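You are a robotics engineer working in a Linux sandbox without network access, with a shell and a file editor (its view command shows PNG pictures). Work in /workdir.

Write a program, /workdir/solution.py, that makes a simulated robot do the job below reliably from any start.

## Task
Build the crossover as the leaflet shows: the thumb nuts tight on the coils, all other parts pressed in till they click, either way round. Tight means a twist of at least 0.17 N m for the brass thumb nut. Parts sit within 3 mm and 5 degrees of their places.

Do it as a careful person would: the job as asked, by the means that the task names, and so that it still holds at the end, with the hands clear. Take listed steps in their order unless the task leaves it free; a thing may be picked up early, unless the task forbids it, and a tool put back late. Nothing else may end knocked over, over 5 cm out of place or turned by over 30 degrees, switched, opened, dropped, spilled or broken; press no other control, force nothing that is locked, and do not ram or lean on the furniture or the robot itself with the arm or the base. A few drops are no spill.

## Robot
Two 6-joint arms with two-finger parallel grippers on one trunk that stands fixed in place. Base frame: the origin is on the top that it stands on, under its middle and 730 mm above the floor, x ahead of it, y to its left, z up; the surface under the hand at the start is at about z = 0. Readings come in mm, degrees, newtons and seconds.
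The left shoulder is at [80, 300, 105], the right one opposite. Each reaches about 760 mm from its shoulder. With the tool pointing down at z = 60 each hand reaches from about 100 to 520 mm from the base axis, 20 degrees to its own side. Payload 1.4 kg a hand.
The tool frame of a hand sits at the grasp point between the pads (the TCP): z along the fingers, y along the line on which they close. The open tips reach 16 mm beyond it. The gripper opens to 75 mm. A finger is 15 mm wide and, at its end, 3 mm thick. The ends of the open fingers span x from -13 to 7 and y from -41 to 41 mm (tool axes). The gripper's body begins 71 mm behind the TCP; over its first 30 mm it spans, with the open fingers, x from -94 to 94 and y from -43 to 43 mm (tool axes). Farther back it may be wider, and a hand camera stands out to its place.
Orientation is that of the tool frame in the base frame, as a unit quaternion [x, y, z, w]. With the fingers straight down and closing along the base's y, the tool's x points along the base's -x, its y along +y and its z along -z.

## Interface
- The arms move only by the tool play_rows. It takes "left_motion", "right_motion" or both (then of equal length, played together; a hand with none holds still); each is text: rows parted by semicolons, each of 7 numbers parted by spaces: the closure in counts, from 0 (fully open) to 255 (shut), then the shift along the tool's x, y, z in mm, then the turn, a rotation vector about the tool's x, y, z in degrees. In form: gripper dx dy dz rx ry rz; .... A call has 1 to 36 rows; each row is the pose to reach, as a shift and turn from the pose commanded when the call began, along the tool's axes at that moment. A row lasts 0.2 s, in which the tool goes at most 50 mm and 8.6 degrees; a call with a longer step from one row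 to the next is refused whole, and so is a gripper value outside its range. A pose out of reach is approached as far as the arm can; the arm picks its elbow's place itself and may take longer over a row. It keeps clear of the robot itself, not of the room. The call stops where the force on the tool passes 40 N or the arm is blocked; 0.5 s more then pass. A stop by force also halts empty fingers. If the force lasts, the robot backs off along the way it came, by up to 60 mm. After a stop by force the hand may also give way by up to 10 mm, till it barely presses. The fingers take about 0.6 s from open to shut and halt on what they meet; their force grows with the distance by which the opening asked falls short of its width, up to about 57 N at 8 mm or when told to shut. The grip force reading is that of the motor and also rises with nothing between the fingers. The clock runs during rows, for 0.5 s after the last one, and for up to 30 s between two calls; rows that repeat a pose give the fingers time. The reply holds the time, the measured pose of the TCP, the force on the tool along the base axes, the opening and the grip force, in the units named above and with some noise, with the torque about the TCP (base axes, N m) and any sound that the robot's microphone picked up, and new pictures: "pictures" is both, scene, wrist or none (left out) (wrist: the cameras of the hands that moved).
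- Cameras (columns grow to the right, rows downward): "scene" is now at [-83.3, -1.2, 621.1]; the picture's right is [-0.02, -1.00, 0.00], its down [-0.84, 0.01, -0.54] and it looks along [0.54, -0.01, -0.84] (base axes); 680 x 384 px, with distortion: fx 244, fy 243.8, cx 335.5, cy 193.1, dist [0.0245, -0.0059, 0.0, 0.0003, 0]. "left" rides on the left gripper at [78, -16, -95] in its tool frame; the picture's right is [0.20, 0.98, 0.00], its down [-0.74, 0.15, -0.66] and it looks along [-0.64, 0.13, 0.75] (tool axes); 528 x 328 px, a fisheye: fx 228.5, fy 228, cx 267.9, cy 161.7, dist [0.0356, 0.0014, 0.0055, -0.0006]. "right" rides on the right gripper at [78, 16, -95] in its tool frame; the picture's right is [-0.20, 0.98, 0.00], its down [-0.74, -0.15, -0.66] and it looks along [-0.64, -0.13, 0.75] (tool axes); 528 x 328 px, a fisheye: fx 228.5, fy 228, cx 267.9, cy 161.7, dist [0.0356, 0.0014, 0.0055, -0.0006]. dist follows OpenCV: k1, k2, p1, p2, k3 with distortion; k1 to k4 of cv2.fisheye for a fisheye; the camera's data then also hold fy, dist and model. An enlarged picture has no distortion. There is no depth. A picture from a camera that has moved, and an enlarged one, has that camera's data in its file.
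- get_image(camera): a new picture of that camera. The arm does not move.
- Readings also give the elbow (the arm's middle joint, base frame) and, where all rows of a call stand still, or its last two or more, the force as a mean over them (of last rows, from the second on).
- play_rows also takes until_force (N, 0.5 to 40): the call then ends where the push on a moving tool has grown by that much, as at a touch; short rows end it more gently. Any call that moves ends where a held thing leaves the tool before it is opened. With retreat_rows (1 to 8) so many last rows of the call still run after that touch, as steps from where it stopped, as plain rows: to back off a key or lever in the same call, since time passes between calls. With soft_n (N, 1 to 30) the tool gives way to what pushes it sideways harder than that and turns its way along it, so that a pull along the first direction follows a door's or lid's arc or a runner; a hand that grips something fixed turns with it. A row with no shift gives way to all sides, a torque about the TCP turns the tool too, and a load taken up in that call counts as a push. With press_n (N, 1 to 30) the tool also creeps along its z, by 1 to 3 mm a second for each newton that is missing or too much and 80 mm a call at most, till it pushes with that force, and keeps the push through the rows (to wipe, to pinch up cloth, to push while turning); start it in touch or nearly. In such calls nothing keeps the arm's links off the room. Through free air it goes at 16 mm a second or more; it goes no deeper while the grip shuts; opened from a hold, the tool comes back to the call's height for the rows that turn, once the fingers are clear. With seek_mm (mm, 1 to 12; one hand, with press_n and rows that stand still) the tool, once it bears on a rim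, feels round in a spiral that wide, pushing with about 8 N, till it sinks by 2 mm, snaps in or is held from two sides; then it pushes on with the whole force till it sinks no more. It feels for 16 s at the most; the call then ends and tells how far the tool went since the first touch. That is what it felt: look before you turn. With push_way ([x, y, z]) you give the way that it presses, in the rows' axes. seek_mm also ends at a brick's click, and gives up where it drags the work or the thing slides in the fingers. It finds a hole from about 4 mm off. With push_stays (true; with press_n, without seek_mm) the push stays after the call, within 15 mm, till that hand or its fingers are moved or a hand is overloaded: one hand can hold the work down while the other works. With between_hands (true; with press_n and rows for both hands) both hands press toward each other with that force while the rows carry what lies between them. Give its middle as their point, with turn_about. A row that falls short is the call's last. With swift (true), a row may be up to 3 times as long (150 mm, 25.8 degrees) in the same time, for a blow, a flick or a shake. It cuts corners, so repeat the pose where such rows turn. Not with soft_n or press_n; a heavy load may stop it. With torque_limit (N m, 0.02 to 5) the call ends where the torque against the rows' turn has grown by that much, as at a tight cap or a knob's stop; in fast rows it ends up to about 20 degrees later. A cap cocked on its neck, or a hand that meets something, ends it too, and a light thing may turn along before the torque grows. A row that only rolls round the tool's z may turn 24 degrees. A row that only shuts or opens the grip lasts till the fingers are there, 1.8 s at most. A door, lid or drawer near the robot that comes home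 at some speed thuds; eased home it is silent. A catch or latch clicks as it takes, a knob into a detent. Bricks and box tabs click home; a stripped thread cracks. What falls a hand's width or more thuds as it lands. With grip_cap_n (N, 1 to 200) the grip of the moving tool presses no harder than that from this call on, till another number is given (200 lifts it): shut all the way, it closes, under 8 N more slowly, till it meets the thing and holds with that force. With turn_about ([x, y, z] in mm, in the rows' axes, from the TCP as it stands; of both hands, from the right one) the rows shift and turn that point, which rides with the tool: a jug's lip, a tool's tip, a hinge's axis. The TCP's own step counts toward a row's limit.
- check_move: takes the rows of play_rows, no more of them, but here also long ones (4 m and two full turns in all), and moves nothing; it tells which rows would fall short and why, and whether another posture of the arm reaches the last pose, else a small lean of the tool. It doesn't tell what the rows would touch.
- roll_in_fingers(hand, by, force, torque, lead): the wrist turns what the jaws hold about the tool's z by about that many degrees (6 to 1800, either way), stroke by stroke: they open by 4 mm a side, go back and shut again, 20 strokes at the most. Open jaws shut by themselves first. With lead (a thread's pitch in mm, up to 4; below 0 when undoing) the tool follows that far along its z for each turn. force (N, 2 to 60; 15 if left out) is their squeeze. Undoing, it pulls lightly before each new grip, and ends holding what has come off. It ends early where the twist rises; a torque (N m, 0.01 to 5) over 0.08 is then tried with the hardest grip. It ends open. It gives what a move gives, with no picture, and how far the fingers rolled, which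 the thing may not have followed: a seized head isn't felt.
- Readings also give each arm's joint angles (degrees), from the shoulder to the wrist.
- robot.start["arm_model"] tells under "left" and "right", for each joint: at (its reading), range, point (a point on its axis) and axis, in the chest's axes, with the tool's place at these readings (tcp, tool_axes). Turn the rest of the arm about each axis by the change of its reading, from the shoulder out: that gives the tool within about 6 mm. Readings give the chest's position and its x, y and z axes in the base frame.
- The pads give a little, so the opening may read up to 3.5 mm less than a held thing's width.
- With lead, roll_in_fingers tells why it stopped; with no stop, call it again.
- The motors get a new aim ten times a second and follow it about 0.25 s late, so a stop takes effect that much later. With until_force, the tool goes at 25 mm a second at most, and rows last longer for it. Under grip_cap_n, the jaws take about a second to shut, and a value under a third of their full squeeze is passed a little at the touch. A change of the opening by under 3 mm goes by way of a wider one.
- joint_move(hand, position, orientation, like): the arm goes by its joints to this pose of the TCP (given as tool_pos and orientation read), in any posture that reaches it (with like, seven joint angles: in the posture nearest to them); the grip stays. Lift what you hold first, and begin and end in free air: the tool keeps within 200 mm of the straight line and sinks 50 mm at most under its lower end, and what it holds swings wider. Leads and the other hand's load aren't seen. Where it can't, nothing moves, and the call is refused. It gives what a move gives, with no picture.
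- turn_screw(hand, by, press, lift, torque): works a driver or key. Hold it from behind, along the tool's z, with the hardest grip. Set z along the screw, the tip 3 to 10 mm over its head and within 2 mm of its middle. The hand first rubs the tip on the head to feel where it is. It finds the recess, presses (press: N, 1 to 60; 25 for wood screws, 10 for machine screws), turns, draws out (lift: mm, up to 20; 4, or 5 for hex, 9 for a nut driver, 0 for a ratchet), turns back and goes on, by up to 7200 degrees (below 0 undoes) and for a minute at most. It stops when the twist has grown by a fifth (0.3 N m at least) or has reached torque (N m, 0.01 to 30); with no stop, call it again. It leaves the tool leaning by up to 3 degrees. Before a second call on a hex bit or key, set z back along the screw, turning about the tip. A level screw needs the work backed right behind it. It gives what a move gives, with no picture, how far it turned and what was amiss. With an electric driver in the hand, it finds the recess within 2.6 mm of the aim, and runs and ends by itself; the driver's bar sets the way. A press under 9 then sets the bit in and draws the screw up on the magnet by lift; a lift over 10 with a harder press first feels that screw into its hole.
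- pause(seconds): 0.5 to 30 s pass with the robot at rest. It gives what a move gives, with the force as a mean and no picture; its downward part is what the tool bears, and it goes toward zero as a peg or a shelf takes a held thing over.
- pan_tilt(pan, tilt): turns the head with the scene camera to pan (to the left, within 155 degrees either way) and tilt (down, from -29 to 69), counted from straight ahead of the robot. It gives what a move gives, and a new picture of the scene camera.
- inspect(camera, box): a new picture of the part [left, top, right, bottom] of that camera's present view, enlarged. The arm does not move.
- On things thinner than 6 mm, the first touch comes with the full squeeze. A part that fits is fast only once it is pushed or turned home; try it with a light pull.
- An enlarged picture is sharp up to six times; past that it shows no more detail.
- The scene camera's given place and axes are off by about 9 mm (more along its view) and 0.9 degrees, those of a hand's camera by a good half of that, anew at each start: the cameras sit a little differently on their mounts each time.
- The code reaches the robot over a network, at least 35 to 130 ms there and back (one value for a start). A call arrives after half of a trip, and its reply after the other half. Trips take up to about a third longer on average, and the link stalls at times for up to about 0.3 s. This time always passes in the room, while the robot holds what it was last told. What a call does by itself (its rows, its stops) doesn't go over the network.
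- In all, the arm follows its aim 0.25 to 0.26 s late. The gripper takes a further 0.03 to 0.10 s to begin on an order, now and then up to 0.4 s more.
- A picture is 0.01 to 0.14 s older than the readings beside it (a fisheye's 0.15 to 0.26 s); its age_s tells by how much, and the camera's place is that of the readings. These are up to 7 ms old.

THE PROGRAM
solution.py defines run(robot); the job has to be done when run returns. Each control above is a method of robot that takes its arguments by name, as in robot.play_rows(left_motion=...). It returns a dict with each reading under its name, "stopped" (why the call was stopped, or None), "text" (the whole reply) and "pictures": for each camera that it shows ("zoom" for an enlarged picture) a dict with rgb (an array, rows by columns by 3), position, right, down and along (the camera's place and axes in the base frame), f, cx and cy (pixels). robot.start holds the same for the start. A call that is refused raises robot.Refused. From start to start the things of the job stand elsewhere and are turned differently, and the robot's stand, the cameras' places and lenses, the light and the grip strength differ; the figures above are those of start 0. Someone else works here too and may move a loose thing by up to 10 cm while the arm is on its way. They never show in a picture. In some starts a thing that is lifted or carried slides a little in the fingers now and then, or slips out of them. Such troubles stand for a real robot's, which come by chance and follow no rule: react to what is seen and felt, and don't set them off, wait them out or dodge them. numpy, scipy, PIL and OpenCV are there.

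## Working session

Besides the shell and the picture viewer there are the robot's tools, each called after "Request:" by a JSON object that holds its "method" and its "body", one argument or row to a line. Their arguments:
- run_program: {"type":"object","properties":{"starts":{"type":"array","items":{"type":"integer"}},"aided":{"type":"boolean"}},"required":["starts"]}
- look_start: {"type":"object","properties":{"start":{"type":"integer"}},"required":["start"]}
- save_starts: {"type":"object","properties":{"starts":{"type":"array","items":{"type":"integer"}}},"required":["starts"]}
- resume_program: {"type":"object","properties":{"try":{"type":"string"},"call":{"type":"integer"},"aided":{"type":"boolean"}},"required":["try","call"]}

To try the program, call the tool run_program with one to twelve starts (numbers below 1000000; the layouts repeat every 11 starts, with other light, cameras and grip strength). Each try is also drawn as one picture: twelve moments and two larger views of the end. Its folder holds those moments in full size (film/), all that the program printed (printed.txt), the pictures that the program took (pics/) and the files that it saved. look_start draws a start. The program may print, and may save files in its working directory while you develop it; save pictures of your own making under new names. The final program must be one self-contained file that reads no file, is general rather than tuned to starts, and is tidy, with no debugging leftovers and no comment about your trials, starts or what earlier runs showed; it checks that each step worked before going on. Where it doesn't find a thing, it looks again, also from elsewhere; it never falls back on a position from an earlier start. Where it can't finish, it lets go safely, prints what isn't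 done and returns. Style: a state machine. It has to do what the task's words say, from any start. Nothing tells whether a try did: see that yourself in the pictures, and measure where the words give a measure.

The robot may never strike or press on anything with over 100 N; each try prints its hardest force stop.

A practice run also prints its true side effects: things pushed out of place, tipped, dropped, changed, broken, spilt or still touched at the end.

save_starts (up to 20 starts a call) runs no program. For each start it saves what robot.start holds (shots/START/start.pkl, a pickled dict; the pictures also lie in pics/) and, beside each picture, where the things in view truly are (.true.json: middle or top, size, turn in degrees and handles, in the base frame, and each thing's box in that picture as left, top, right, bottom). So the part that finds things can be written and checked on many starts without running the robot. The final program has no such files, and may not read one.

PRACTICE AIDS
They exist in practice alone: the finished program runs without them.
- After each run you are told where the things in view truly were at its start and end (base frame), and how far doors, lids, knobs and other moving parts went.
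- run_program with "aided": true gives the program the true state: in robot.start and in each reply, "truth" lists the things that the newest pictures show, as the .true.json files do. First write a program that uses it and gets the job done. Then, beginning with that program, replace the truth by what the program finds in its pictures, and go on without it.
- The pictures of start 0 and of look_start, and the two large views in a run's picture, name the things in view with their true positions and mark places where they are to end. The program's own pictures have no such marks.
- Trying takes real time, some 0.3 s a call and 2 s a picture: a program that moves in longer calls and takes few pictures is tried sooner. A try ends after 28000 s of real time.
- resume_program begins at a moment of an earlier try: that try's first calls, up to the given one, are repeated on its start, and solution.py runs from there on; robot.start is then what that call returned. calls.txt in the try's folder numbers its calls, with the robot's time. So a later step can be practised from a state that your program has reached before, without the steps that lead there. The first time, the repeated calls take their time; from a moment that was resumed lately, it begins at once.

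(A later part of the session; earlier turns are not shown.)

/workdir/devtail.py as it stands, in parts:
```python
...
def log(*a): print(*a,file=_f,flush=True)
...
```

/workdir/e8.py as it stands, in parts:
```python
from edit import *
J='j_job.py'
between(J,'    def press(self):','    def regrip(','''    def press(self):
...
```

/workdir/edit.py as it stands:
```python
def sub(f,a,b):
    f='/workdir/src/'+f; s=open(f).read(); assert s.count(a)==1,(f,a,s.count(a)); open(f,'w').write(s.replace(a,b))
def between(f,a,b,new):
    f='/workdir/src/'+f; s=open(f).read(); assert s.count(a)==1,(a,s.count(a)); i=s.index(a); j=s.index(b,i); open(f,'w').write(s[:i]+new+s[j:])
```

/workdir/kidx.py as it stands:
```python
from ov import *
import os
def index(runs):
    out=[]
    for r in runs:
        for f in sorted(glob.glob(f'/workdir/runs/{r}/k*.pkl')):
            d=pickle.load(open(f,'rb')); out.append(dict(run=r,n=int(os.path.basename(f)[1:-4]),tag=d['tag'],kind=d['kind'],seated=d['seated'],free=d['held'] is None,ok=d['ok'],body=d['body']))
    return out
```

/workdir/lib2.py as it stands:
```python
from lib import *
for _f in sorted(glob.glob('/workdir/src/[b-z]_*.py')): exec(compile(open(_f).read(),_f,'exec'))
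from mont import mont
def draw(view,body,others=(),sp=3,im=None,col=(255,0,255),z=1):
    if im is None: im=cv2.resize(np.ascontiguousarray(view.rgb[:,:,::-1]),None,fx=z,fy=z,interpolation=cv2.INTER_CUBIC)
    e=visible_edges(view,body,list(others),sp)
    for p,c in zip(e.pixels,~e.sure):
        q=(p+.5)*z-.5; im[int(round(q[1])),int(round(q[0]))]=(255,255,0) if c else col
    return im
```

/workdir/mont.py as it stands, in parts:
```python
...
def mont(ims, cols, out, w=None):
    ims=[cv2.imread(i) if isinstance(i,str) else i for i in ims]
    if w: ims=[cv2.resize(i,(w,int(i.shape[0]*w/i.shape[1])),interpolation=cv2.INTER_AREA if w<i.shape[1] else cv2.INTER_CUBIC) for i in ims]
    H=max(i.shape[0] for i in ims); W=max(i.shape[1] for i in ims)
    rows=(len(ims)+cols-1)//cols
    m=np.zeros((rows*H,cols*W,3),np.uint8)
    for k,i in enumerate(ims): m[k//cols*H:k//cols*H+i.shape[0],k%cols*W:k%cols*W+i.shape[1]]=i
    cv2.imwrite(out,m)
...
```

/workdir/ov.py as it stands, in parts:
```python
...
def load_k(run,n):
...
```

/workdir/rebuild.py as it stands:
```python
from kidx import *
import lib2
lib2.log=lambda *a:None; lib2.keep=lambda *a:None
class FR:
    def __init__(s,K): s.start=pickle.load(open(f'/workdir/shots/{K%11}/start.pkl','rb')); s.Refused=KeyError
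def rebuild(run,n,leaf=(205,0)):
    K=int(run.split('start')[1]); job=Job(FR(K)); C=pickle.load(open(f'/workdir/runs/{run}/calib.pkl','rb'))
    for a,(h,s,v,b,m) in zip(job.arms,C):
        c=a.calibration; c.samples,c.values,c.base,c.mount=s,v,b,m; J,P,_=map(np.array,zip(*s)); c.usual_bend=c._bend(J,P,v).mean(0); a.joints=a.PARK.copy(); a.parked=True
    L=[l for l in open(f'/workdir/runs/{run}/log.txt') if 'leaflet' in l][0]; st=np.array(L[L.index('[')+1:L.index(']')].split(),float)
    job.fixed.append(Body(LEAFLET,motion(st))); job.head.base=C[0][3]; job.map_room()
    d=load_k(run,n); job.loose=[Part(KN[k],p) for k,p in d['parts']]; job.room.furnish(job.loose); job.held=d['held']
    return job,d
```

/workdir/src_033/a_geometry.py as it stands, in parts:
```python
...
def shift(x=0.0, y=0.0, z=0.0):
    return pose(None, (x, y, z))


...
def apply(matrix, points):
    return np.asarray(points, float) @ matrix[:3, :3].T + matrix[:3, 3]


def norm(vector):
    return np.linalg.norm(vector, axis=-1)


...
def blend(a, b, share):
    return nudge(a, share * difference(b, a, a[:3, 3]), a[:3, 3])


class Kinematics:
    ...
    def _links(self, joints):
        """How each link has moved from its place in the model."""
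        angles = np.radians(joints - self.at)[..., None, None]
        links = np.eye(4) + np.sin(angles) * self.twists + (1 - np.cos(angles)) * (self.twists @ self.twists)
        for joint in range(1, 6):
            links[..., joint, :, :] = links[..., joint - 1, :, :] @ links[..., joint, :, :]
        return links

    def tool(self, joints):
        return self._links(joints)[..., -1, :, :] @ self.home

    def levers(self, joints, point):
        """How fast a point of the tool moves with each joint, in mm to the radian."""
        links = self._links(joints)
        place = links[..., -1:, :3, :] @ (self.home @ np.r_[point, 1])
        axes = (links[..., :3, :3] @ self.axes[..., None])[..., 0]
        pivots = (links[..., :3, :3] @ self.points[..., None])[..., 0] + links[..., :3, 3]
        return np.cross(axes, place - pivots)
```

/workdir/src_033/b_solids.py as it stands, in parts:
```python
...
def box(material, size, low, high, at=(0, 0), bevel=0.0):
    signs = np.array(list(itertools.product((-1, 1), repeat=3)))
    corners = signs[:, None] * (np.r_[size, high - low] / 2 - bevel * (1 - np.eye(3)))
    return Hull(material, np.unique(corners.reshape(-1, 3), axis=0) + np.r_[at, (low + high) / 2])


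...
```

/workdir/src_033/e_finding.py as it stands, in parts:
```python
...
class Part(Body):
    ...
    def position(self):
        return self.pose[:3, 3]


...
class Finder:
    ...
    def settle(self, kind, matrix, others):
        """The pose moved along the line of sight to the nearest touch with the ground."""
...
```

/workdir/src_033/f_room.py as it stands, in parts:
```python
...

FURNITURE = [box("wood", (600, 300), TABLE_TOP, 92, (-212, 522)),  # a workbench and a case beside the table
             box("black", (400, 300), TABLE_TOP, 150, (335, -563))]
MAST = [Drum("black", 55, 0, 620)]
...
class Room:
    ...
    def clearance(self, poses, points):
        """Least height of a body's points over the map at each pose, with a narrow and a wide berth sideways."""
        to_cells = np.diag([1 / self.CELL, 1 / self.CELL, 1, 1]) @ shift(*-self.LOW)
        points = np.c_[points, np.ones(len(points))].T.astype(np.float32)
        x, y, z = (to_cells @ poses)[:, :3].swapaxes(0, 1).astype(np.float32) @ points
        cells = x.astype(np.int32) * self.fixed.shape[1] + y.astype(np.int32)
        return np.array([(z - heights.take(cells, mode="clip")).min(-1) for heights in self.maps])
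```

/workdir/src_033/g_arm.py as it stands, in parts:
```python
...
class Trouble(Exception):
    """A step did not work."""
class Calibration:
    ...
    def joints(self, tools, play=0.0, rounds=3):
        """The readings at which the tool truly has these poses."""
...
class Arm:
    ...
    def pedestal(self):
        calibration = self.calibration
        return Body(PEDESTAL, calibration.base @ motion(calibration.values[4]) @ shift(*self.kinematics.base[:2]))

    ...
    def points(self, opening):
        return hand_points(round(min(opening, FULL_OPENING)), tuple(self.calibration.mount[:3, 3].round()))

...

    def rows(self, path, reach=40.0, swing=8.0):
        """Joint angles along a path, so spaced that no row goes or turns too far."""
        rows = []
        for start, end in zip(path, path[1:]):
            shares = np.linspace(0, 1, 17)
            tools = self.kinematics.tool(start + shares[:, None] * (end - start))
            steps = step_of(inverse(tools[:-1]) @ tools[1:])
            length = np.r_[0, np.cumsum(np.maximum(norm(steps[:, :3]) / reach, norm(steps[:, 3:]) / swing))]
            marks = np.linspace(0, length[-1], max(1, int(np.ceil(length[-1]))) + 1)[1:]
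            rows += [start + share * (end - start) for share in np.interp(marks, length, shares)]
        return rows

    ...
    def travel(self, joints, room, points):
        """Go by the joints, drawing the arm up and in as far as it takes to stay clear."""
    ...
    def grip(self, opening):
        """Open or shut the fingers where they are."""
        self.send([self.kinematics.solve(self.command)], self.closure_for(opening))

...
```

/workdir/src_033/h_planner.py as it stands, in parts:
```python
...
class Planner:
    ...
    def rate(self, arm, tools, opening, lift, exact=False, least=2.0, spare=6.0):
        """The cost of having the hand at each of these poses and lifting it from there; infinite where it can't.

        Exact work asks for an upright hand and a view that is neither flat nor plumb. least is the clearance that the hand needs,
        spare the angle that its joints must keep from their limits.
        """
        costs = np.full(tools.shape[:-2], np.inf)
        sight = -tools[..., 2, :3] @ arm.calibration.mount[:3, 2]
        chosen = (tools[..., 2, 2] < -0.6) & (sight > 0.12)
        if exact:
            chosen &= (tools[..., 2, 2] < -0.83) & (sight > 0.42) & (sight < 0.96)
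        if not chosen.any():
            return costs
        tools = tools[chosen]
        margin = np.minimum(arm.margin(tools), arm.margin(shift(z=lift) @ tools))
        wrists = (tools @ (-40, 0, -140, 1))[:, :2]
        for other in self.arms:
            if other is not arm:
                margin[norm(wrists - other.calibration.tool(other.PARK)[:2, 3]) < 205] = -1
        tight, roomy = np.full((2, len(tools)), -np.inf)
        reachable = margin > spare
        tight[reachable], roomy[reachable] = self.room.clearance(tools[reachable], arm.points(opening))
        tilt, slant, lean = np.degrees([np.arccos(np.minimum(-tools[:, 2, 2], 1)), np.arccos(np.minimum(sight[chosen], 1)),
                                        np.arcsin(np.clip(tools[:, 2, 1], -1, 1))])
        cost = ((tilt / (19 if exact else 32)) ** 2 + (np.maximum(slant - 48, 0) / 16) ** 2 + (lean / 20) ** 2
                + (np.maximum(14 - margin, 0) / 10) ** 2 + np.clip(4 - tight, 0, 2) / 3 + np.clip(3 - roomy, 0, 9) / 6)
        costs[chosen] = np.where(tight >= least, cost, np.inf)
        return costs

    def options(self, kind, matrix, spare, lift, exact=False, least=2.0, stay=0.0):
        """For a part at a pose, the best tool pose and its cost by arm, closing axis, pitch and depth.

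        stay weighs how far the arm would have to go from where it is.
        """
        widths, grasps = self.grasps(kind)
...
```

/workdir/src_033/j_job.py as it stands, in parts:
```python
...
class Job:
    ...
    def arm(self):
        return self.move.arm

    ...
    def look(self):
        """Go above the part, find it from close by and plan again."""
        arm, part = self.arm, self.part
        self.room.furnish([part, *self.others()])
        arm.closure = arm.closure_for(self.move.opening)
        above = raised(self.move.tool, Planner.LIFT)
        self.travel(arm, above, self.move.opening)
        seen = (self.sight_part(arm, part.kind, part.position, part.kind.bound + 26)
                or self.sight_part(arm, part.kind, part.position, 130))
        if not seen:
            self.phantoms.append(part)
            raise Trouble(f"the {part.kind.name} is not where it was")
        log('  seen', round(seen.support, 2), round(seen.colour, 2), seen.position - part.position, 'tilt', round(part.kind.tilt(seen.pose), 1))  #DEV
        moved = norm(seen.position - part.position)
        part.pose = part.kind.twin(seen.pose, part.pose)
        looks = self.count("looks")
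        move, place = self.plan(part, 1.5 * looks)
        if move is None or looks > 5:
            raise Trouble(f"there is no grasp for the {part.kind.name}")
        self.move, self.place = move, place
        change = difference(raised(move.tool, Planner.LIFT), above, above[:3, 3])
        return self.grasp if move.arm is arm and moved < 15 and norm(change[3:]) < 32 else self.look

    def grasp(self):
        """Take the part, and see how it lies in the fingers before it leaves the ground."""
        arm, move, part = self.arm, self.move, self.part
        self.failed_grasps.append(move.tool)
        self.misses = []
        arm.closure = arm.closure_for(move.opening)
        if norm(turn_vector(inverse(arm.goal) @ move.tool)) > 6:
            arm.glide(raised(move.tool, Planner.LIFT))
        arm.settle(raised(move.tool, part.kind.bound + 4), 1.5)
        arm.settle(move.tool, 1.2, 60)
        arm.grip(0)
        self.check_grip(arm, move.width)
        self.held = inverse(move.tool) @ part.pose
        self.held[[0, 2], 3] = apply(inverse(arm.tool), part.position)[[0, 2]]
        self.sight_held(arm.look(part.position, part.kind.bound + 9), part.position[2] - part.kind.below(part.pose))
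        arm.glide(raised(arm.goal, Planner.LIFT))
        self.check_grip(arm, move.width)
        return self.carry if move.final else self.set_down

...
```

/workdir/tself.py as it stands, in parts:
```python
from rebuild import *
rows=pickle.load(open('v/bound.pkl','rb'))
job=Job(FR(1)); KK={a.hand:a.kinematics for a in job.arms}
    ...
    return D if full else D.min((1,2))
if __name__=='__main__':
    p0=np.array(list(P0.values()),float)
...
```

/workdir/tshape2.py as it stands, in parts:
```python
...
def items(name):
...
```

```bash
cd /workdir && export OMP_NUM_THREADS=1 && cat > tself2.py <<'EOF'
from rebuild import *
rows=pickle.load(open('v/bound.pkl','rb'))
job=Job(FR(1)); KK={a.hand:a.kinematics for a in job.arms}
R=[r for r in rows if r[3] is not None]; n=len(R); print(n,len(rows))
def prep(R,mid=True):
    T=np.array([blend(r[2],r[3],.5) if mid else r[2] for r in R]); side=np.array([1 if r[0]=='left' else -1 for r in R]); op=np.array([r[1] for r in R])
    T[:,0,3]-=60; T[:,1,3]-=300*side
    J=np.array([(r[4]+r[5])/2 if mid else r[4] for r in R])
    EL=np.array([apply(KK[r[0]]._links(j)[1],KK[r[0]].points[2])-(60,300*s,0) for r,j,s in zip(R,J,side)])
    SH=np.array([apply(KK[r[0]]._links(j)[1],KK[r[0]].points[1])-(60,300*s,0) for r,j,s in zip(R,J,side)])
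    return T,side,op,J,EL,SH
D0=prep(R)
print(D0[5][:3],KK['left'].points)
P0=dict(pl=80,px=0,ph=20,pr=45,dh=105,dr=55,ur=46,mr=60,fy=4,rx=5,ry=15,rz=-40,rr=8,cx=73,cz=-112,cr=19,bx0=-45,bx1=7,by=60,bz=-60,br=2,fr=2,mx=-60)
def model(p,data=D0,full=False):
    T,side,op,J,EL,SH=data; n=len(T); g=dict(zip(P0,p))
    H=np.zeros((n,9,4))
    H[:,0:2]=(0,0,14,g['fr']); H[:,0:2,1]=(op[:,None]/2+g['fy'])*(1,-1)
    H[:,2:4]=(g['rx'],0,g['rz'],g['rr']); H[:,2:4,1]=(op[:,None]/2+g['ry'])*(1,-1)
    H[:,4]=(g['cx'],0,g['cz'],g['cr']); H[:,4,1]=-16*side
    H[:,5:9]=[(x,y,g['bz'],g['br']) for x in (g['bx0'],g['bx1']) for y in (-g['by'],g['by'])]
    P=H[...,:3]@T[:,:3,:3].swapaxes(1,2)+T[:,None,:3,3]
    one=np.ones((n,1))
    M=np.c_[g['mx']*one,-300*side,0*one]
    caps=[(one*(g['px'],-g['pl'],g['ph']),one*(g['px'],g['pl'],g['ph']),g['pr']),(one*(0,0,0),one*(0,0,g['dh']),g['dr']),(SH,EL,g['ur']),(M,M+600*Z,g['mr'])]
    D=[]
    for a,b,r in caps:
        Q=P-a[:,None]; u=(b-a)[:,None]; t=np.clip((Q*u).sum(-1)/(u*u).sum(-1),0,1); D.append(norm(Q-t[...,None]*u)-r-H[...,3])
    D=np.stack(D,-1)
    return D if full else D.min((1,2))
if __name__=='__main__':
    p0=np.array(list(P0.values()),float)
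    f=least_squares(lambda p:np.r_[model(p),(p-p0)/10],p0,loss='soft_l1',f_scale=3)
    print({k:round(v,1) for k,v in zip(P0,f.x)}); r=model(f.x); print(np.percentile(r,[0,1,5,25,50,75,95,99,100]).round(1))
    D=model(f.x,full=True); idx=D.reshape(n,-1).argmin(1); import collections
    for k,c in sorted(collections.Counter(idx).items()): print('hand',k//4,'body',k%4,c,np.percentile(r[idx==k],[0,50,100]).round(1))
    T,side,op,J=D0[:4]
    for i in np.argsort(-r)[:14]: print(r[i].round(),T[i,:3,3].round(),J[i].round(),side[i],idx[i]//4,idx[i]%4)
    F=[r for r in rows if r[3] is None]
    if F: print('free',np.percentile(model(f.x,prep(F,False)),[0,1,5,25,50]).round(1))
EOF
python tself2.py
```

```text
955 1039
[[ 12.24  15.82 105.  ]
 [  9.97  17.34 105.  ]
 [ 14.56 -13.71 105.  ]] [[ 60.  300.   64.1]
 [ 80.  299.8 105. ]
 [194.9 299.1 342.7]
 [447.  297.5 349.4]
 [484.7 297.3 274.5]
 [444.3 297.4 240.1]]
{'pl': np.float64(78.3), 'px': np.float64(5.0), 'ph': np.float64(40.7), 'pr': np.float64(43.3), 'dh': np.float64(126.6), 'dr': np.float64(46.3), 'ur': np.float64(51.9), 'mr': np.float64(57.8), 'fy': np.float64(12.2), 'rx': np.float64(1.6), 'ry': np.float64(11.0), 'rz': np.float64(-14.3), 'rr': np.float64(0.8), 'cx': np.float64(81.0), 'cz': np.float64(-116.6), 'cr': np.float64(10.9), 'bx0': np.float64(-61.5), 'bx1': np.float64(-9.0), 'by': np.float64(43.4), 'bz': np.float64(-60.7), 'br': np.float64(16.9), 'fr': np.float64(-1.4), 'mx': np.float64(-99.5)}
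[-18.6 -13.1  -7.7  -2.6  -0.    2.7   6.9  13.   48.6]
hand 0 body 0 54 [-18.6  -0.3  16.7]
hand 0 body 2 3 [-3.6  3.1  3.5]
hand 1 body 0 36 [-15.4  -0.2  14.5]
hand 1 body 2 6 [-9.7 -2.1  3.8]
hand 2 body 0 22 [-6.9 -0.6 10.1]
hand 2 body 2 12 [-8.3  0.2 10.1]
hand 3 body 0 12 [-8.8 -0.2  7.4]
hand 3 body 2 18 [-9.1  1.3  5.9]
hand 4 body 0 15 [-9.2  0.4  8.9]
hand 4 body 2 301 [-17.    0.3   9.3]
hand 4 body 3 2 [-4.8 -2.7 -0.6]
hand 5 body 0 13 [-7.7  1.2 12.8]
hand 5 body 2 27 [-4.6  0.2  9.7]
hand 6 body 0 26 [-8.7 -0.9 23.4]
hand 6 body 2 21 [-5.   0.6 22.6]
hand 6 body 3 1 [48.6 48.6 48.6]
hand 7 body 0 36 [-7.   0.3  8.8]
hand 7 body 1 1 [0.2 0.2 0.2]
hand 7 body 2 183 [-7.6 -0.3 10.3]
hand 8 body 0 24 [-5.7 -1.2  7.7]
hand 8 body 2 142 [-10.4   0.2   8.8]
49.0 [ 95. 212.  28.] [ 83.  35. 100.  81. 108. -26.] -1 6 3
23.0 [177.  14.  18.] [   1.  -62.  168.   43.   72. -107.] -1 6 0
23.0 [167.  15.  22.] [ -10.  -62.  166.   47.   60. -101.] -1 6 2
17.0 [ 80. 112.  43.] [ 81.   2. 132.  72.  99. -58.] -1 0 0
15.0 [87. 79. 35.] [ 52.   7. 130.  74.  84. -55.] -1 0 0
15.0 [  63. -128.   13.] [ 71.   5. 132.  71.  81. -93.] 1 1 0
14.0 [ -3. 147.  81.] [ 51. -23. 140.  66.  64.  31.] -1 1 0
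14.0 [ 11. 157.  49.] [ 65. -14. 137.  64.  83.  58.] -1 1 0
14.0 [91. 89. 53.] [ 77.   5. 132.  75. 103. -48.] -1 0 0
13.0 [94. 79. 27.] [ 62.  -1. 137.  67.  93. -56.] -1 6 0
13.0 [148. -36.  22.] [ -4. -62. 164.  53.  60. -96.] 1 5 0
12.0 [  48. -139.   57.] [ 65. -23. 137.  69. 100.  82.] 1 0 0
11.0 [ 159. -109.   29.] [  25.  -52.  163.   41.   66. -110.] 1 5 0
11.0 [160. -26.  37.] [ -18.  -69.  164.   53.   68. -102.] -1 6 2
free [-8.4 -8.3 -5.2  2.3 10.8]
```

```bash
cd /workdir && export OMP_NUM_THREADS=1 && cat edit.py && cat > e1.py <<'EOF'
from edit import *
sub('f_room.py','''box("wood", (600, 300), TABLE_TOP, 92, (-212, 522))''','''box("wood", (600, 300), TABLE_TOP, 113, (-198, 534))''')
sub('f_room.py','''box("black", (400, 300), TABLE_TOP, 150, (335, -563))''','''box("black", (400, 300), TABLE_TOP, 112, (332, -596))''')
sub('a_geometry.py','''    def levers(self, joints, point):''','''    def gap(self, joints, balls):
        """How far balls on the tool (x, y, z, radius) are from the foot of the pedestal and from the upper arm."""
        links = self._links(joints)
        tools, gaps = links[:, -1] @ self.home, []
        for frames, (start, end), radius in ((tools, self.base + [(5, -78, -64), (5, 78, -64)], 43),
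                                             (inverse(links[:, 1]) @ tools, self.points[1:3], 52)):
            offsets = balls[:, :3] @ frames[:, :3, :3].swapaxes(1, 2) + frames[:, None, :3, 3] - start
            shares = np.clip(offsets @ (end - start) / norm(end - start) ** 2, 0, 1)
            gaps.append(norm(offsets - shares[..., None] * (end - start)) - radius - balls[:, 3])
        return np.min(gaps, (0, 2))

    def levers(self, joints, point):''')
sub('g_arm.py','''    def rows(self, path''','''    def gap(self, tools, opening):
        """How far the hand stays from its own arm at these poses."""
        balls = [(0, side * (opening / 2 + 12), z, 0) for side in (-1, 1) for z in (-14, 14)]
        balls += [(x, y, -61, 17) for x in (-61, -9) for y in (-43, 43)] + [(81, self.drawn_mount[1, 3], -117, 11)]
        return self.kinematics.gap(self.calibration.joints(tools, rounds=1), np.array(balls))

    def rows(self, path''')
between('h_planner.py','''        tools = tools[chosen]
        margin =''','''        return costs

    def options''','''        tools = tools[chosen]
        lifted = shift(z=lift) @ tools
        margin = np.minimum(arm.margin(tools), arm.margin(lifted))
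        wrists = (tools @ (-40, 0, -140, 1))[:, :2]
        for other in self.arms:
            if other is not arm:
                margin[norm(wrists - other.calibration.tool(other.PARK)[:2, 3]) < 205] = -1
        tight, roomy, gap = np.full((3, len(tools)), -np.inf)
        reachable = margin > spare
        tight[reachable], roomy[reachable] = self.room.clearance(tools[reachable], arm.points(opening))
        gap[tight >= least] = 20
        folded = (tight >= least) & (norm(tools[:, :2, 3] - arm.pedestal.position[:2]) < 260)
        gap[folded] = np.minimum(arm.gap(tools[folded], opening), arm.gap(lifted[folded], opening))
        tilt, slant, lean = np.degrees([np.arccos(np.minimum(-tools[:, 2, 2], 1)),
                                        np.arccos(np.minimum(sight[chosen], 1)),
                                        np.arcsin(np.clip(tools[:, 2, 1], -1, 1))])
        cost = ((tilt / (19 if exact else 32)) ** 2 + (np.maximum(slant - 48, 0) / 16) ** 2 + (lean / 20) ** 2
                + (np.maximum(14 - margin, 0) / 10) ** 2 + (np.maximum(15 - gap, 0) / 5) ** 2
                + np.clip(4 - tight, 0, 2) / 3 + np.clip(3 - roomy, 0, 9) / 6)
        costs[chosen] = np.where(gap > -3, cost, np.inf)
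''')
sub('j_job.py','''        self.travel(arm, above, self.move.opening)
        seen =''','''        self.failed_grasps.append(self.move.tool)
        self.travel(arm, above, self.move.opening)
        self.failed_grasps.pop()
        seen =''')
EOF
python e1.py && sed -n '/def rate/,/def options/p' src/h_planner.py && cat lib2.py 2>/dev/null | head -5; cat build.py; cat pal.py | head -20
```

```text
def sub(f,a,b):
    f='/workdir/src/'+f; s=open(f).read(); assert s.count(a)==1,(f,a,s.count(a)); open(f,'w').write(s.replace(a,b))
def between(f,a,b,new):
    f='/workdir/src/'+f; s=open(f).read(); assert s.count(a)==1,(a,s.count(a)); i=s.index(a); j=s.index(b,i); open(f,'w').write(s[:i]+new+s[j:])
    def rate(self, arm, tools, opening, lift, exact=False, least=2.0, spare=6.0):
        """The cost of having the hand at each of these poses and lifting it from there; infinite where it can't.

        Exact work asks for an upright hand and a view that is neither flat nor plumb. least is the clearance that the hand needs,
        spare the angle that its joints must keep from their limits.
        """
        costs = np.full(tools.shape[:-2], np.inf)
        sight = -tools[..., 2, :3] @ arm.calibration.mount[:3, 2]
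        chosen = (tools[..., 2, 2] < -0.6) & (sight > 0.12)
        if exact:
            chosen &= (tools[..., 2, 2] < -0.83) & (sight > 0.42) & (sight < 0.96)
        if not chosen.any():
            return costs
        tools = tools[chosen]
        lifted = shift(z=lift) @ tools
        margin = np.minimum(arm.margin(tools), arm.margin(lifted))
        wrists = (tools @ (-40, 0, -140, 1))[:, :2]
        for other in self.arms:
            if other is not arm:
                margin[norm(wrists - other.calibration.tool(other.PARK)[:2, 3]) < 205] = -1
        tight, roomy, gap = np.full((3, len(tools)), -np.inf)
        reachable = margin > spare
        tight[reachable], roomy[reachable] = self.room.clearance(tools[reachable], arm.points(opening))
        gap[tight >= least] = 20
        folded = (tight >= least) & (norm(tools[:, :2, 3] - arm.pedestal.position[:2]) < 260)
        gap[folded] = np.minimum(arm.gap(tools[folded], opening), arm.gap(lifted[folded], opening))
        tilt, slant, lean = np.degrees([np.arccos(np.minimum(-tools[:, 2, 2], 1)),
                                        np.arccos(np.minimum(sight[chosen], 1)),
                                        np.arcsin(np.clip(tools[:, 2, 1], -1, 1))])
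        cost = ((tilt / (19 if exact else 32)) ** 2 + (np.maximum(slant - 48, 0) / 16) ** 2 + (lean / 20) ** 2
                + (np.maximum(14 - margin, 0) / 10) ** 2 + (np.maximum(15 - gap, 0) / 5) ** 2
                + np.clip(4 - tight, 0, 2) / 3 + np.clip(3 - roomy, 0, 9) / 6)
        costs[chosen] = np.where(gap > -3, cost, np.inf)
        return costs

    def options(self, kind, matrix, spare, lift, exact=False, least=2.0, stay=0.0):
from lib import *
for _f in sorted(glob.glob('/workdir/src/[b-z]_*.py')): exec(compile(open(_f).read(),_f,'exec'))
from mont import mont
def draw(view,body,others=(),sp=3,im=None,col=(255,0,255),z=1):
    if im is None: im=cv2.resize(np.ascontiguousarray(view.rgb[:,:,::-1]),None,fx=z,fy=z,interpolation=cv2.INTER_CUBIC)
import glob, sys, re
s=''.join(open(f).read() for f in sorted(glob.glob('/workdir/src/*.py')))
if len(sys.argv)>1 and sys.argv[1]=='final':
    s=''.join(l for l in s.splitlines(True) if not l.rstrip().endswith('#DEV'))
else:
    s+=open('/workdir/devtail.py').read()+(open(sys.argv[1]).read() if len(sys.argv)>1 else '')
compile(s,'solution.py','exec'); open('/workdir/solution.py','w').write(s); print(len(s.splitlines()),'lines')
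from lib2 import *
M=pickle.load(open('v/mos.pkl','rb'))
def kind_of(name):
    key=name.replace(' copper','').replace('brass ','').replace('ceramic ','').replace('green ','').replace('orange blade ','').replace(' can ',' ')
    return next((k for k in KINDS if k.name==key),None)
def true_pose(t):
    k=kind_of(t['name']); yaw=t['yaw']+(90 if t['size'][1]>t['size'][0] else 0)
    return k,shift(*(np.array(t['centre'])-[357,65,23]))@spin(z=yaw)
if __name__=='__main__':
  acc={m:[] for m in MATERIALS}; ims=[]
  for K,d in M.items():
    v=View(d['pic'],d['pose']); oth=[Body(BOARD,np.eye(4)),Body(GROUND,np.eye(4))]; bodies=[]
    for t in d['truth']:
        if 'tilt' not in t: print(K,t); continue
        if 'board' in t['name'] or t['tilt']>3: continue
        k,P=true_pose(t); f=fit_pose(v,Body(k.solids,P),oth,information((4,4,.1),(.1,.1,4)),(1.5,1),3); bodies.append(Body(k.solids,f.pose))
        if K in (15,):
            c=v.project(P[:3,3]).astype(int)
            im=draw(v,bodies[-1],oth,1.5,z=3); ims.append(np.pad(im,((210,210),(210,210),(0,0)))[3*c[1]+30:3*c[1]+390,3*c[0]+30:3*c[0]+390])
    g=np.stack(np.meshgrid(np.arange(0,v.size[0],3),np.arange(0,v.size[1],3)),-1); R=v.rays(g.reshape(-1,2))
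```

```bash
cd /workdir && export OMP_NUM_THREADS=1 && python - <<'EOF'
from tself2 import *
T,side,op,J=D0[:4]
print(np.percentile(norm(T[:,:2,3]),[0,50,95,99,100]))
g=np.array([[a for a in job.arms if a.hand==r[0]][0].kinematics.gap(j[None],np.array([(0, s * (o / 2 + 12), z, 0) for s in (-1, 1) for z in (-14, 14)]+[(x, y, -61, 17) for x in (-61, -9) for y in (-43, 43)] + [(81, -16*sd, -117, 11)]))[0] for r,j,o,sd in zip(R,J,op,side)])
print(np.percentile(g,[0,1,5,25,50,75,95,99,100]).round(1))
EOF
(python tplan.py 11 12 13 14 15 16 > v/p1.txt 2>&1 & python tplan.py 17 18 19 20 21 > v/p2.txt 2>&1; wait); cat v/p1.txt v/p2.txt
```

```text
955 1039
[[ 12.24  15.82 105.  ]
 [  9.97  17.34 105.  ]
 [ 14.56 -13.71 105.  ]] [[ 60.  300.   64.1]
 [ 80.  299.8 105. ]
 [194.9 299.1 342.7]
 [447.  297.5 349.4]
 [484.7 297.3 274.5]
 [444.3 297.4 240.1]]
[ 77.5 132.5 187.5 202.5 237.5]
[-19.8 -13.4  -8.   -2.6   0.1   2.6   7.4  13.3  85.7]
== layout 0 room 0.5
Traceback (most recent call last):
  File "/workdir/tplan.py", line 16, in <module>
    m,place=pl.plan(part,places,others,0.3)
            ~~~~~~~^^^^^^^^^^^^^^^^^^^^^^^^
  File "/workdir/src/h_planner.py", line 106, in plan
    tools, takings = map(np.array, zip(*(self.options(kind, part.pose, spare, self.LIFT, least=least, stay=stay)
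                                   ~~~^^^^^^^^^^^^^^^^^^^^^^^^^^^^^^^^^^^^^^^^^^^^^^^^^^^^^^^^^^^^^^^^^^^^^^^^^^
  File "/workdir/src/h_planner.py", line 106, in <genexpr>
    tools, takings = map(np.array, zip(*(self.options(kind, part.pose, spare, self.LIFT, least=least, stay=stay)
                                         ~~~~~~~~~~~~^^^^^^^^^^^^^^^^^^^^^^^^^^^^^^^^^^^^^^^^^^^^^^^^^^^^^^^^^^^
  File "/workdir/src/h_planner.py", line 88, in options
    costs = np.array([np.stack([self.rate(arm, tools[:, axis], width + spare, lift, exact, least)
                                ~~~~~~~~~^^^^^^^^^^^^^^^^^^^^^^^^^^^^^^^^^^^^^^^^^^^^^^^^^^^^^^^^
  File "/workdir/src/h_planner.py", line 70, in rate
    folded = (tight >= least) & (norm(tools[:, :2, 3] - arm.pedestal.position[:2]) < 260)
                                                        ^^^^^^^^^^^^^^^^^^^^^
AttributeError: 'Body' object has no attribute 'position'
== layout 6 room 0.5
Traceback (most recent call last):
  File "/workdir/tplan.py", line 16, in <module>
    m,place=pl.plan(part,places,others,0.3)
            ~~~~~~~^^^^^^^^^^^^^^^^^^^^^^^^
  File "/workdir/src/h_planner.py", line 106, in plan
    tools, takings = map(np.array, zip(*(self.options(kind, part.pose, spare, self.LIFT, least=least, stay=stay)
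                                   ~~~^^^^^^^^^^^^^^^^^^^^^^^^^^^^^^^^^^^^^^^^^^^^^^^^^^^^^^^^^^^^^^^^^^^^^^^^^^
  File "/workdir/src/h_planner.py", line 106, in <genexpr>
    tools, takings = map(np.array, zip(*(self.options(kind, part.pose, spare, self.LIFT, least=least, stay=stay)
                                         ~~~~~~~~~~~~^^^^^^^^^^^^^^^^^^^^^^^^^^^^^^^^^^^^^^^^^^^^^^^^^^^^^^^^^^^
  File "/workdir/src/h_planner.py", line 88, in options
    costs = np.array([np.stack([self.rate(arm, tools[:, axis], width + spare, lift, exact, least)
                                ~~~~~~~~~^^^^^^^^^^^^^^^^^^^^^^^^^^^^^^^^^^^^^^^^^^^^^^^^^^^^^^^^
  File "/workdir/src/h_planner.py", line 70, in rate
    folded = (tight >= least) & (norm(tools[:, :2, 3] - arm.pedestal.position[:2]) < 260)
                                                        ^^^^^^^^^^^^^^^^^^^^^
AttributeError: 'Body' object has no attribute 'position'
```

```bash
cd /workdir && export OMP_NUM_THREADS=1 && python - <<'EOF'
from edit import *
sub('h_planner.py','norm(tools[:, :2, 3] - arm.pedestal.position[:2]) < 260','norm((tools - arm.pedestal.pose)[:, :2, 3]) < 260')
EOF
(python tplan.py 11 12 13 14 15 16 > v/p1.txt 2>&1 & python tplan.py 17 18 19 20 21 > v/p2.txt 2>&1; wait); cat v/p1.txt v/p2.txt
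```

```text
== layout 0 room 0.5
(40, 85) left 32 0.0 [[  17.   18.   94.   67.   89.  107.]
 [  25.   33.   72.   76.   90.   -5.]
 [  31.   17.   95.   67.   91. -112.]]
(40, 8) left 30 7.500000000000012 [[  31.   29.   78.   74.   96.  106.]
 [  34.   34.   70.   69.   89.   -3.]
 [  37.   29.   78.   74.   84. -106.]]
(40, -60) left 20 15.000000000000018 [[ 41.  40.  61.  73. 103.  71.]
 [ 41.  36.  68.  61.  89.  -4.]
 [ 41.  40.  61.  74.  76. -71.]]
   yellow capacitor [ 121. -163.   11.] t0 right w34+15.0 tilt7 cost 5.7 ->  [-126.  -55.] t0
   time 7.6
== layout 1 room 0.5
   medium coil [185. 254.  -3.] t15 left w48+15.0 tilt15 cost 8.1 ->  [-126.   20.] t8
   resistor [108. -81.  -3.] t0 left w12+15.0 tilt22 cost 6.2 -> goal [ -40. -105.] t0
   blue capacitor [ 153. -392.   -2.] t0 right w29.0+15.0 tilt23 cost 5.8 -> goal [-37.  47.] t0
   yellow capacitor [ -18. -341.   11.] t0 right w34+15.0 tilt0 cost 5.5 ->  [-126.  -55.] t0
   time 26.0
== layout 2 room 0.5
   large coil [193. 276.  -2.] t11 left w58+15.0 tilt19 cost 8.5 ->  [-126.  -55.] t7
   medium coil [-181.  242.   -2.] t17 left w48+15.0 tilt21 cost 6.0 -> goal [40.  8.] t0
   fuse [115. -54.  -0.] t0 left w10+15.0 tilt23 cost 4.9 -> goal [  48. -112.] t0
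   yellow capacitor [ 131. -181.   11.] t0 right w34+15.0 tilt8 cost 5.7 ->  [-126.  -55.] t0
   time 13.9
== layout 3 room 0.5

   time 2.4
== layout 4 room 0.5
   medium coil [176. 328.  -1.] t21 left w48+15.0 tilt16 cost 9.7 ->  [-126.   20.] t8
   thumb nut [-32. 366.  -2.] t0 left w25+15.0 tilt23 cost 5.3 -> goal [ 40. -60.] t0
   fuse [ 124. -102.   -0.] t0 right w10+15.0 tilt23 cost 4.8 -> goal [  48. -112.] t0
   yellow capacitor [ 196. -343.    0.] t0 right w34+15.0 tilt15 cost 6.0 ->  [-126.  -55.] t0
   time 24.7
== layout 5 room 0.5
   resistor [ 152. -146.   -3.] t0 right w48+15.0 tilt23 cost 7.0 -> goal [ -40. -105.] t0
   yellow capacitor [ -30. -259.   11.] t0 right w34+15.0 tilt0 cost 5.5 ->  [-126.  -55.] t0
   time 18.1
== layout 6 room 0.5
   resistor [-177.  -80.   -6.] t23 right w12+15.0 tilt3 cost 4.7 -> goal [-40. -72.] t0
   resistor [ 191. -238.  -14.] t0 right w48+15.0 tilt23 cost 7.8 -> goal [ -40. -105.] t0
   terminal block [-217. -285.  -12.] t0 right w16+15.0 tilt30 cost 8.5 ->  [-126. -130.] t0
   terminal block [ -61. -399.  -14.] t90 right w36+15.0 tilt7 cost 22.2 ->  [-126.  -55.] t90
   terminal block [-126.  -55.   -3.] t90 left w36+15.0 tilt30 cost 14.8 ->  [-126.  100.] t15
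   yellow capacitor [  86. -320.   11.] t0 right w34+15.0 tilt0 cost 5.5 ->  [-126.  -55.] t0
   time 48.7
== layout 7 room 0.5
   thumb nut [208. 257. -13.] t180 left w25+15.0 tilt30 cost 26.8 ->  [-126.  100.] t105
   thumb nut [-126.  100.    1.] t90 left w25+15.0 tilt30 cost 13.1 ->  [-126.  101.] t15
   fuse [-183. -259.  -17.] t90 right w22+9.0 tilt7 cost 30.2 ->  [-126.  -55.] t90
   fuse [-126.  -55.   -6.] t90 right w28+15.0 tilt30 cost 15.6 ->  [-126. -210.] t15
   yellow capacitor [ 121. -131.   11.] t0 right w34+15.0 tilt15 cost 5.9 ->  [-126.  -55.] t0
   time 36.5
== layout 8 room 0.6
   large coil [176. 288.   4.] t16 left w58+15.0 tilt14 cost 8.0 ->  [-126.   20.] t7
   resistor [ 211. -257.  -14.] t0 right w48+15.0 tilt23 cost 7.0 -> goal [ -40. -105.] t0
   yellow capacitor [  70. -394.    0.] t0 right w34+15.0 tilt0 cost 5.5 ->  [-126.  -55.] t0
   time 21.5
== layout 9 room 0.4
   resistor [134.  32.  -3.] t0 left w48+15.0 tilt15 cost 4.5 -> goal [ -40. -105.] t0
   terminal block [ 161. -323.   -1.] t0 right w16+15.0 tilt15 cost 6.9 ->  [-126.  -55.] t0
   red capacitor [-193.  -40.  -10.] t90 left w24+15.0 tilt0 cost 17.8 ->  [-126.  100.] t90
   red capacitor [-126.  100.    1.] t90 left w24+15.0 tilt45 cost 12.8 ->  [-126.  -55.] t15
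   yellow capacitor [ 123. -391.    0.] t0 right w34+15.0 tilt0 cost 5.5 ->  [-126.  -55.] t0
   time 24.8
== layout 10 room 0.5
   resistor [-213. -303.  -14.] t0 right w48+15.0 tilt0 cost 5.3 -> goal [-40. -72.] t0
   terminal block [-139. -400.  -14.] t90 right w20+15.0 tilt0 cost 22.3 ->  [-126.  -55.] t90
   terminal block [-126.  -55.   -3.] t90 right w36+15.0 tilt30 cost 14.8 ->  [-126. -210.] t15
   blue capacitor [ 185. -281.   -7.] t90 right w29.0+15.0 tilt15 cost 19.4 ->  [-126.  -55.] t90
   blue capacitor [-126.  -55.    4.] t90 left w29.0+15.0 tilt30 cost 12.8 ->  [-126.  100.] t15
   time 41.0
```

```bash
cd /workdir && export OMP_NUM_THREADS=1 && python - <<'EOF'
from edit import *
sub('j_job.py','''        arm.settle(move.tool, 1.2, 60)
        arm.grip(0)
''','''        arm.settle(move.tool, 1.2, 60)
        log('  down', (arm.tool - move.tool)[:3, 3])  #DEV
        if norm((arm.tool - move.tool)[:3, 3]) > 3.5:
            raise Trouble(f"the hand does not get down to the {part.kind.name}")
        arm.grip(0)
''')
EOF
cat lg.sh; grep -n "resistor\|TROUBLE" runs/033_start39/log.txt | cut -c1-190 | sed -n 1,70p
```

```text
#!/bin/bash
# lg.sh run [extra grep -v patterns]
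r=$1; shift
sed -n '/\[choose\]/,$p' /workdir/runs/$r/log.txt | grep -v -e travel -e register -e found -e overview -e "^\[" -e "  near" -e "  held" -e "stroke True" -e "  carry [0-9]" "$@" | sed -e 's/  */ /g' | cut -c1-170
4:  found 15 of 15 [('large coil', [-163.0, 176.0, 4.0]), ('medium coil', [95.0, 331.0, 2.0]), ('yellow capacitor', [87.0, -320.0, 11.0]), ('blue capacitor', [213.0, -329.0, -2.0]), ('small 
392:  plan resistor [-177.  -80.   -5.  -37.    1.  164.] right 12 27.0 [-178.  -81.   13.   -4.   -2.  168.] cost 4.8 True [-40. -72.   8.   0.   0.   0.]
393:  plan resistor [ 191. -237.  -14.   -0.   -0.  110.] right 48 63.0 [ 184. -240.    3.    4.  -22.   19.] cost 7.8 True [-40. -72.   8.   0.   0.   0.]
397:  size cue resistor [ 1.87 -0.96  4.54]
399:  plan resistor [-178.  -81.   -3.  -29.   -5.  167.] right 12 27.0 [-180.  -82.   15.   -7.   -7.  169.] cost 3.5 True [-40. -72.   8.   0.   0.   0.]
442:  plan resistor [ 191. -237.  -14.   -0.   -0.  110.] right 48 63.0 [ 184. -240.    3.    4.  -22.   19.] cost 7.6 True [ -40. -105.    8.    0.    0.    0.]
445:  size cue resistor [ 1.61  0.39 -1.87]
447:  plan resistor [ 190. -236.  -15.   -0.   -0.  110.] right 48 63.0 [ 183. -238.    2.    4.  -22.   19.] cost 7.9 True [ -40. -105.    8.    0.    0.    0.]
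479:  plan resistor [ -40. -105.    8.    0.  180.    0.] right 12 27.0 [ -47. -105.   21.    0.  -30.   -0.] cost 27.6 False [-126. -130.   14.  -54.  -94.  -42.]
482:  size cue resistor [ 4.12 -0.46 -3.62]
484:  plan resistor [ -45. -103.   12.   -1. -180.   -0.] right 12 27.0 [ -52. -103.   25.   -0.  -30.   -1.] cost 28.2 False [-126. -130.   14.  -54.  -94.  -42.]
494:  plan resistor [-126. -130.   13.  -47.  -81.  -47.] left 12 27.0 [-129. -124.   24.  -16.  -27.  -59.] cost 14.7 False [-126.  100.    3.  -20.   -5. -149.]
498:  size cue resistor [-0.53  0.77  1.17]
500:  plan resistor [-139. -108.   -2.  -86. -158.   -0.] left 12 27.0 [-143. -103.    9.  -15.  -27.  -56.] cost 27.7 False [-126.  100.   14.   54.  -94.   42.]
503:  size cue resistor [-1.13  1.62  1.53]
505:  plan resistor [-140. -120.   -2.  -85. -158.   -0.] left 12 27.0 [-143. -115.   10.  -15.  -27.  -55.] cost 27.9 False [-126.  100.   14.   54.  -94.   42.]
507:TROUBLE the fingers are 0 mm apart on a part 12 mm wide
512:  found 8 of 8 [('yellow capacitor', [86.0, -320.0, 11.0]), ('blue capacitor', [213.0, -329.0, -2.0]), ('red capacitor', [2.0, -253.0, 6.0]), ('black capacitor', [-89.0, -313.0, 4.0]), (
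515:  plan resistor [-133. -208.   -3.    0.    0.  123.] right 12 27.0 [-133. -208.   13.    0.    0.  123.] cost 1.7 True [ -40. -105.    8.    0.    0.    0.]
518:  size cue resistor [0. 0. 0.]
520:  plan resistor [-133. -208.   -2.   -0.    0.  123.] right 12 27.0 [-133. -208.   14.   -0.    0.  123.] cost 1.7 True [ -40. -105.    8.    0.    0.    0.]
552:  plan resistor [ -40. -105.    8.  180.    0.    0.] right 12 27.0 [ -47. -105.   21.   -0.  -30.    0.] cost 27.6 False [-126. -130.   14. -104.   60.   80.]
555:  size cue resistor [ 6.   -0.66 -5.25]
557:  plan resistor [ -45. -104.   12.  180.   -1.   -0.] right 12 27.0 [ -52. -103.   24.   -0.  -30.   -1.] cost 27.6 False [-126. -130.   14. -104.   60.   80.]
567:  plan resistor [-126. -130.   13.  -91.   52.   91.] left 12 27.0 [-129. -124.   24.  -16.  -27.  -59.] cost 17.7 False [-126.  100.    3.   -4.   15.   30.]
571:  size cue resistor [-0.47  0.62  0.63]
573:  plan resistor [-121. -136.   13.  -90.   53.   90.] left 12 27.0 [-125. -130.   25.  -16.  -27.  -59.] cost 17.6 False [-126.  100.    3.   -4.   15.   30.]
582:  plan resistor [-126.  100.   -3.   -0.    0.   30.] left 48 63.0 [-127.  102.   13.   -4.   -7.  -60.] cost 3.0 True [ -40. -105.    8.    0.    0.    0.]
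585:  size cue resistor [ 0.08 -0.11 -0.21]
587:  plan resistor [-128.   97.   -3.   -0.    0.   30.] left 48 63.0 [-129.   99.   13.   -4.   -7.  -60.] cost 3.3 True [ -40. -105.    8.    0.    0.    0.]
626:TROUBLE the right arm was stopped: out of reach
643:TROUBLE the right arm was stopped: out of reach
726:TROUBLE the right arm was stopped: out of reach
742:TROUBLE the right arm was stopped: out of reach
758:TROUBLE the right arm was stopped: out of reach
774:TROUBLE the right arm was stopped: out of reach
790:TROUBLE the right arm was stopped: out of reach
811:TROUBLE the right arm was stopped: out of reach
1031:TROUBLE the board does not show in the hand's picture
1144:  verify resistor 0.69 0.9
1145:  verify resistor 0.86 0.6
```

```bash
cd /workdir && sed -n 1005,1060p runs/033_start39/log.txt | sed -e 's/  */ /g' | cut -c1-170; cat kidx.py; cat crops.py | head -30
```

```text
[align] t=1543 real=2741 call=816
 register 0.5 -160 [-1.02 -1.55 -0.01 0.02 -0.11 0.48] #216
 near ['0.50/4', '0.50/4', '0.50/2'] moved [ 0.45 0.12 -0.3 ] turned [-0.21 2.28 0.09] #217
 held [-0.04 0.02 -0.21] [-0.06 0.01 0. ]
 offset [-1.51 -2.61] height 20.6
 register 0.46 -558 [ 1.65 1.95 -0.36 0.41 0.32 0.44] #218
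 register 0.49 -574 [ 2.67 2.35 -1.24 0.13 0.23 -0.53] #219
 near ['0.49/1', '0.49/1', '0.51/2'] moved [-0.22 -0.13 0.25] turned [ 0.03 0.88 -0.01] #220
 held [ 0.08 -0.03 0.03] [-0.01 -0. 0. ]
 offset [3.19 2.26] height 13.1
 register 0.49 -225 [-0.7 -1.88 1.61 -0.12 -0.26 0.33] #221
 near ['0.50/3', '0.50/3', '0.50/0'] moved [ 0.21 0.15 -0.24] turned [-0.29 2.42 0.12] #222
 held [-0.1 0.04 -0.04] [-0.06 0.02 -0. ]
 offset [-0.25 -1.74] height 15.2
[insert] t=1550 real=2767 call=824
 entered -3.4 aim [0. 0.] offset [0.19 0.59] False
 register 0.52 -182 [-0.02 0.26 1.03 0.12 0.03 -0.1 ] #223
 near ['0.46/-0', '0.46/-0', '0.45/-3'] moved [-1.47 -0.28 1.48] turned [-0.59 0.88 0.25] #224
 held [ 0.03 -0.01 0.33] [0.03 0.03 0. ]
 depth 1.6 2.0 offset [0.19 0.91]
 ! {'heard': 'snap'}
 nudged -9.1 True
[press] t=1556 real=2787 call=827
[release] t=1558 real=2790 call=828
 register 0.42 -939 [-0.69 -0.97 -1.25 -0.23 0.1 -0. ] #225
 register 0.38 -1345 [-0.24 -1.04 -0.77 -0.08 0.11 -0.51] #226
TROUBLE the board does not show in the hand's picture
[recover] t=1558 real=2797 call=831
[survey] t=1562 real=2800 call=832
 travel right share 0 spare 59.1
 overview 0.69 [-10.78 -0.69 15.46 0.16 -0.08 -0.17]
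 found 2 of 2 [('yellow capacitor', [87.0, -320.0, 11.0]), ('blue capacitor', [-40.0, 46.0, 29.0])] #227
[calibrate] t=1567 real=2819 call=841
[choose] t=1567 real=2819 call=841
 plan blue capacitor [-40. 46. 29. 2. -6. 0.] left 29.0 44.0 [-41. 46. 40. -0. -7. 45.] cost 0.7 True [-37. 47. 20. 0. 0. 0.]
[look] t=1567 real=2819 call=841
 travel left share 0 spare 5.7 #228
 size cue blue capacitor [ 2.39 2.76 -6.26]
 seen 0.89 0.52 [ 1.54 -0.8 -4.16] tilt 1.7
 plan blue capacitor [-39. 45. 25. -1. 1. -0.] left 29.0 44.0 [-38. 46. 36. -1. 2. 45.] cost 0.4 True [-37. 47. 20. 0. 0. 0.]
[grasp] t=1576 real=2832 call=843
 near ['0.86/48', '0.85/47', '0.86/48'] moved [-2.43 -0.12 4.61] turned [ 0.23 -0.65 0. ] #229
 held [-0.21 -1.28 0.01] [ 0. -0.04 0. ]
 ! {'heard': 'pop'}
[carry] t=1588 real=2851 call=849
 facing 3.683320876860083e-06
 travel left share 0 spare 2.0
[align] t=1589 real=2854 call=850
 register 0.85 2075 [ 1.37 -0.33 0.48 0.36 -0.16 0.16] #230
 near ['0.79/43', '0.79/42', '0.84/55'] moved [-3.87 0.84 4.97] turned [ 0.27 -2.25 -0. ] #231
 SIZE
 held [ 1.71 2.68 -3.97] [ 0.03 -0.06 0. ]
 offset [2.45 1.55] height 20.4
 register 0.83 2255 [-0.09 0.32 0.57 -0.46 0.29 -0.21] #232
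 near ['0.81/44', '0.81/44', '0.73/31'] moved [-1.05 0.18 1.29] turned [0.51 0.67 0. ] #233
 held [ 0.01 -0.01 0.09] [ 0.02 -0.06 0. ]
from ov import *
import os
def index(runs):
    out=[]
    for r in runs:
        for f in sorted(glob.glob(f'/workdir/runs/{r}/k*.pkl')):
            d=pickle.load(open(f,'rb')); out.append(dict(run=r,n=int(os.path.basename(f)[1:-4]),tag=d['tag'],kind=d['kind'],seated=d['seated'],free=d['held'] is None,ok=d['ok'],body=d['body']))
    return out
from kidx import *
def crop(run,n,size=380,r=None,raw=True):
    d=load_k(run,n); k=KN[d['kind']]; b=d['B'].pose if d['B'] else None; v=d['view']
    if b is None: im=cv2.resize(np.ascontiguousarray(v.rgb[:,:,::-1]),(size,size))
    else:
        r=r or k.bound+4; z=size/(2*r*v.scale(b[:3,3])); im=cv2.resize(overlay(run,n,z,r,raw),(size,size))
    cv2.putText(im,run[-8:],(3,size-6),0,.5,(255,255,255),1); return im
if __name__=='__main__':
    cols=int(sys.argv[1]); size=int(sys.argv[2]); ims=[]
    for a in sys.argv[3:]:
        if 'start' in a: run=a
        else: ims.append(crop(run,int(a.rstrip('o')),size,raw=not a.endswith('o')))
    mont(ims,cols,'/workdir/v/m.png')
```

```bash
cd /workdir && export OMP_NUM_THREADS=1 && sed -n 975,1005p runs/033_start39/log.txt | sed -e 's/  */ /g' | cut -c1-170; python - <<'EOF'
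from kidx import *
ims=[]
for n in (213,214,215,216,218,223,225,230):
    d=load_k('033_start39',n); v=d['view']; im=cv2.resize(np.ascontiguousarray(v.rgb[:,:,::-1]),(400,400)); cv2.putText(im,str(n)+d['tag'],(3,20),0,.6,(255,0,255),2); ims.append(im)
mont(ims,4,'/workdir/v/m.png')
EOF
```

```text
 offset [-0.6 -3.01] height 22.0
 register 0.81 1431 [-0.07 0.97 1.65 0.21 -0.13 0.21] #210
 near ['0.78/25', '0.78/24', '0.73/24'] moved [-1.24 -0.28 1.66] turned [-1.97 5.98 -0.26] #211
 held [0.02 0.04 0.07] [ 0.02 -0.01 -0. ]
 offset [-0. 1.57] height 16.2
[insert] t=1509 real=2690 call=796
 ! {'heard': 'snap'}
 entered -8.0 aim [0. 0.] offset [-1.26 0.66] True
[press] t=1513 real=2696 call=797
[release] t=1514 real=2700 call=798
 register 0.7 891 [-0.06 -0.24 -0.99 -0.03 0.25 -0.23] #212
 near ['0.81/34', '0.81/34', '0.83/33'] moved [-1.1 -0.21 1.07] turned [1.11 1.15 0.13] #213
 home [-0.01 -0. 0.5 0. -0.01 0. ] True
[thumb] t=1517 real=2706 call=801
 thumb 12 [-0.9 0.76 -1.29] True
[placed] t=1523 real=2714 call=806
[done] t=1523 real=2714 call=806
[choose] t=1523 real=2714 call=806
 plan blue capacitor [ 212. -327. -2. 0. -0. 0.] right 29.0 44.0 [ 208. -326. 9. -3. -22. -15.] cost 3.9 True [-37. 47. 20. 0. 0. 0.]
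[look] t=1523 real=2714 call=806
 travel right share 0.08 spare 4.9 #214
 size cue blue capacitor [ 1.89 -0.78 -2.19]
 seen 0.85 0.94 [ 0.53 -0.12 -1.21] tilt 0.1
 plan blue capacitor [ 213. -327. -3. 0. 0. 0.] right 29.0 44.0 [ 209. -326. 7. -3. -22. -15.] cost 4.1 True [-37. 47. 20. 0. 0. 0.]
[grasp] t=1530 real=2724 call=808
 near ['0.42/-12', '0.41/-14', '0.43/-10'] moved [-1.87 -0.11 1.47] turned [-0.43 0.99 0.18] #215
 held [ 1.09 -0.25 0.04] [ 0.05 0. -0. ]
[carry] t=1539 real=2735 call=815
 facing 1.2877151822778352
 travel right share 0.08 spare 2.0
[align] t=1543 real=2741 call=816
```

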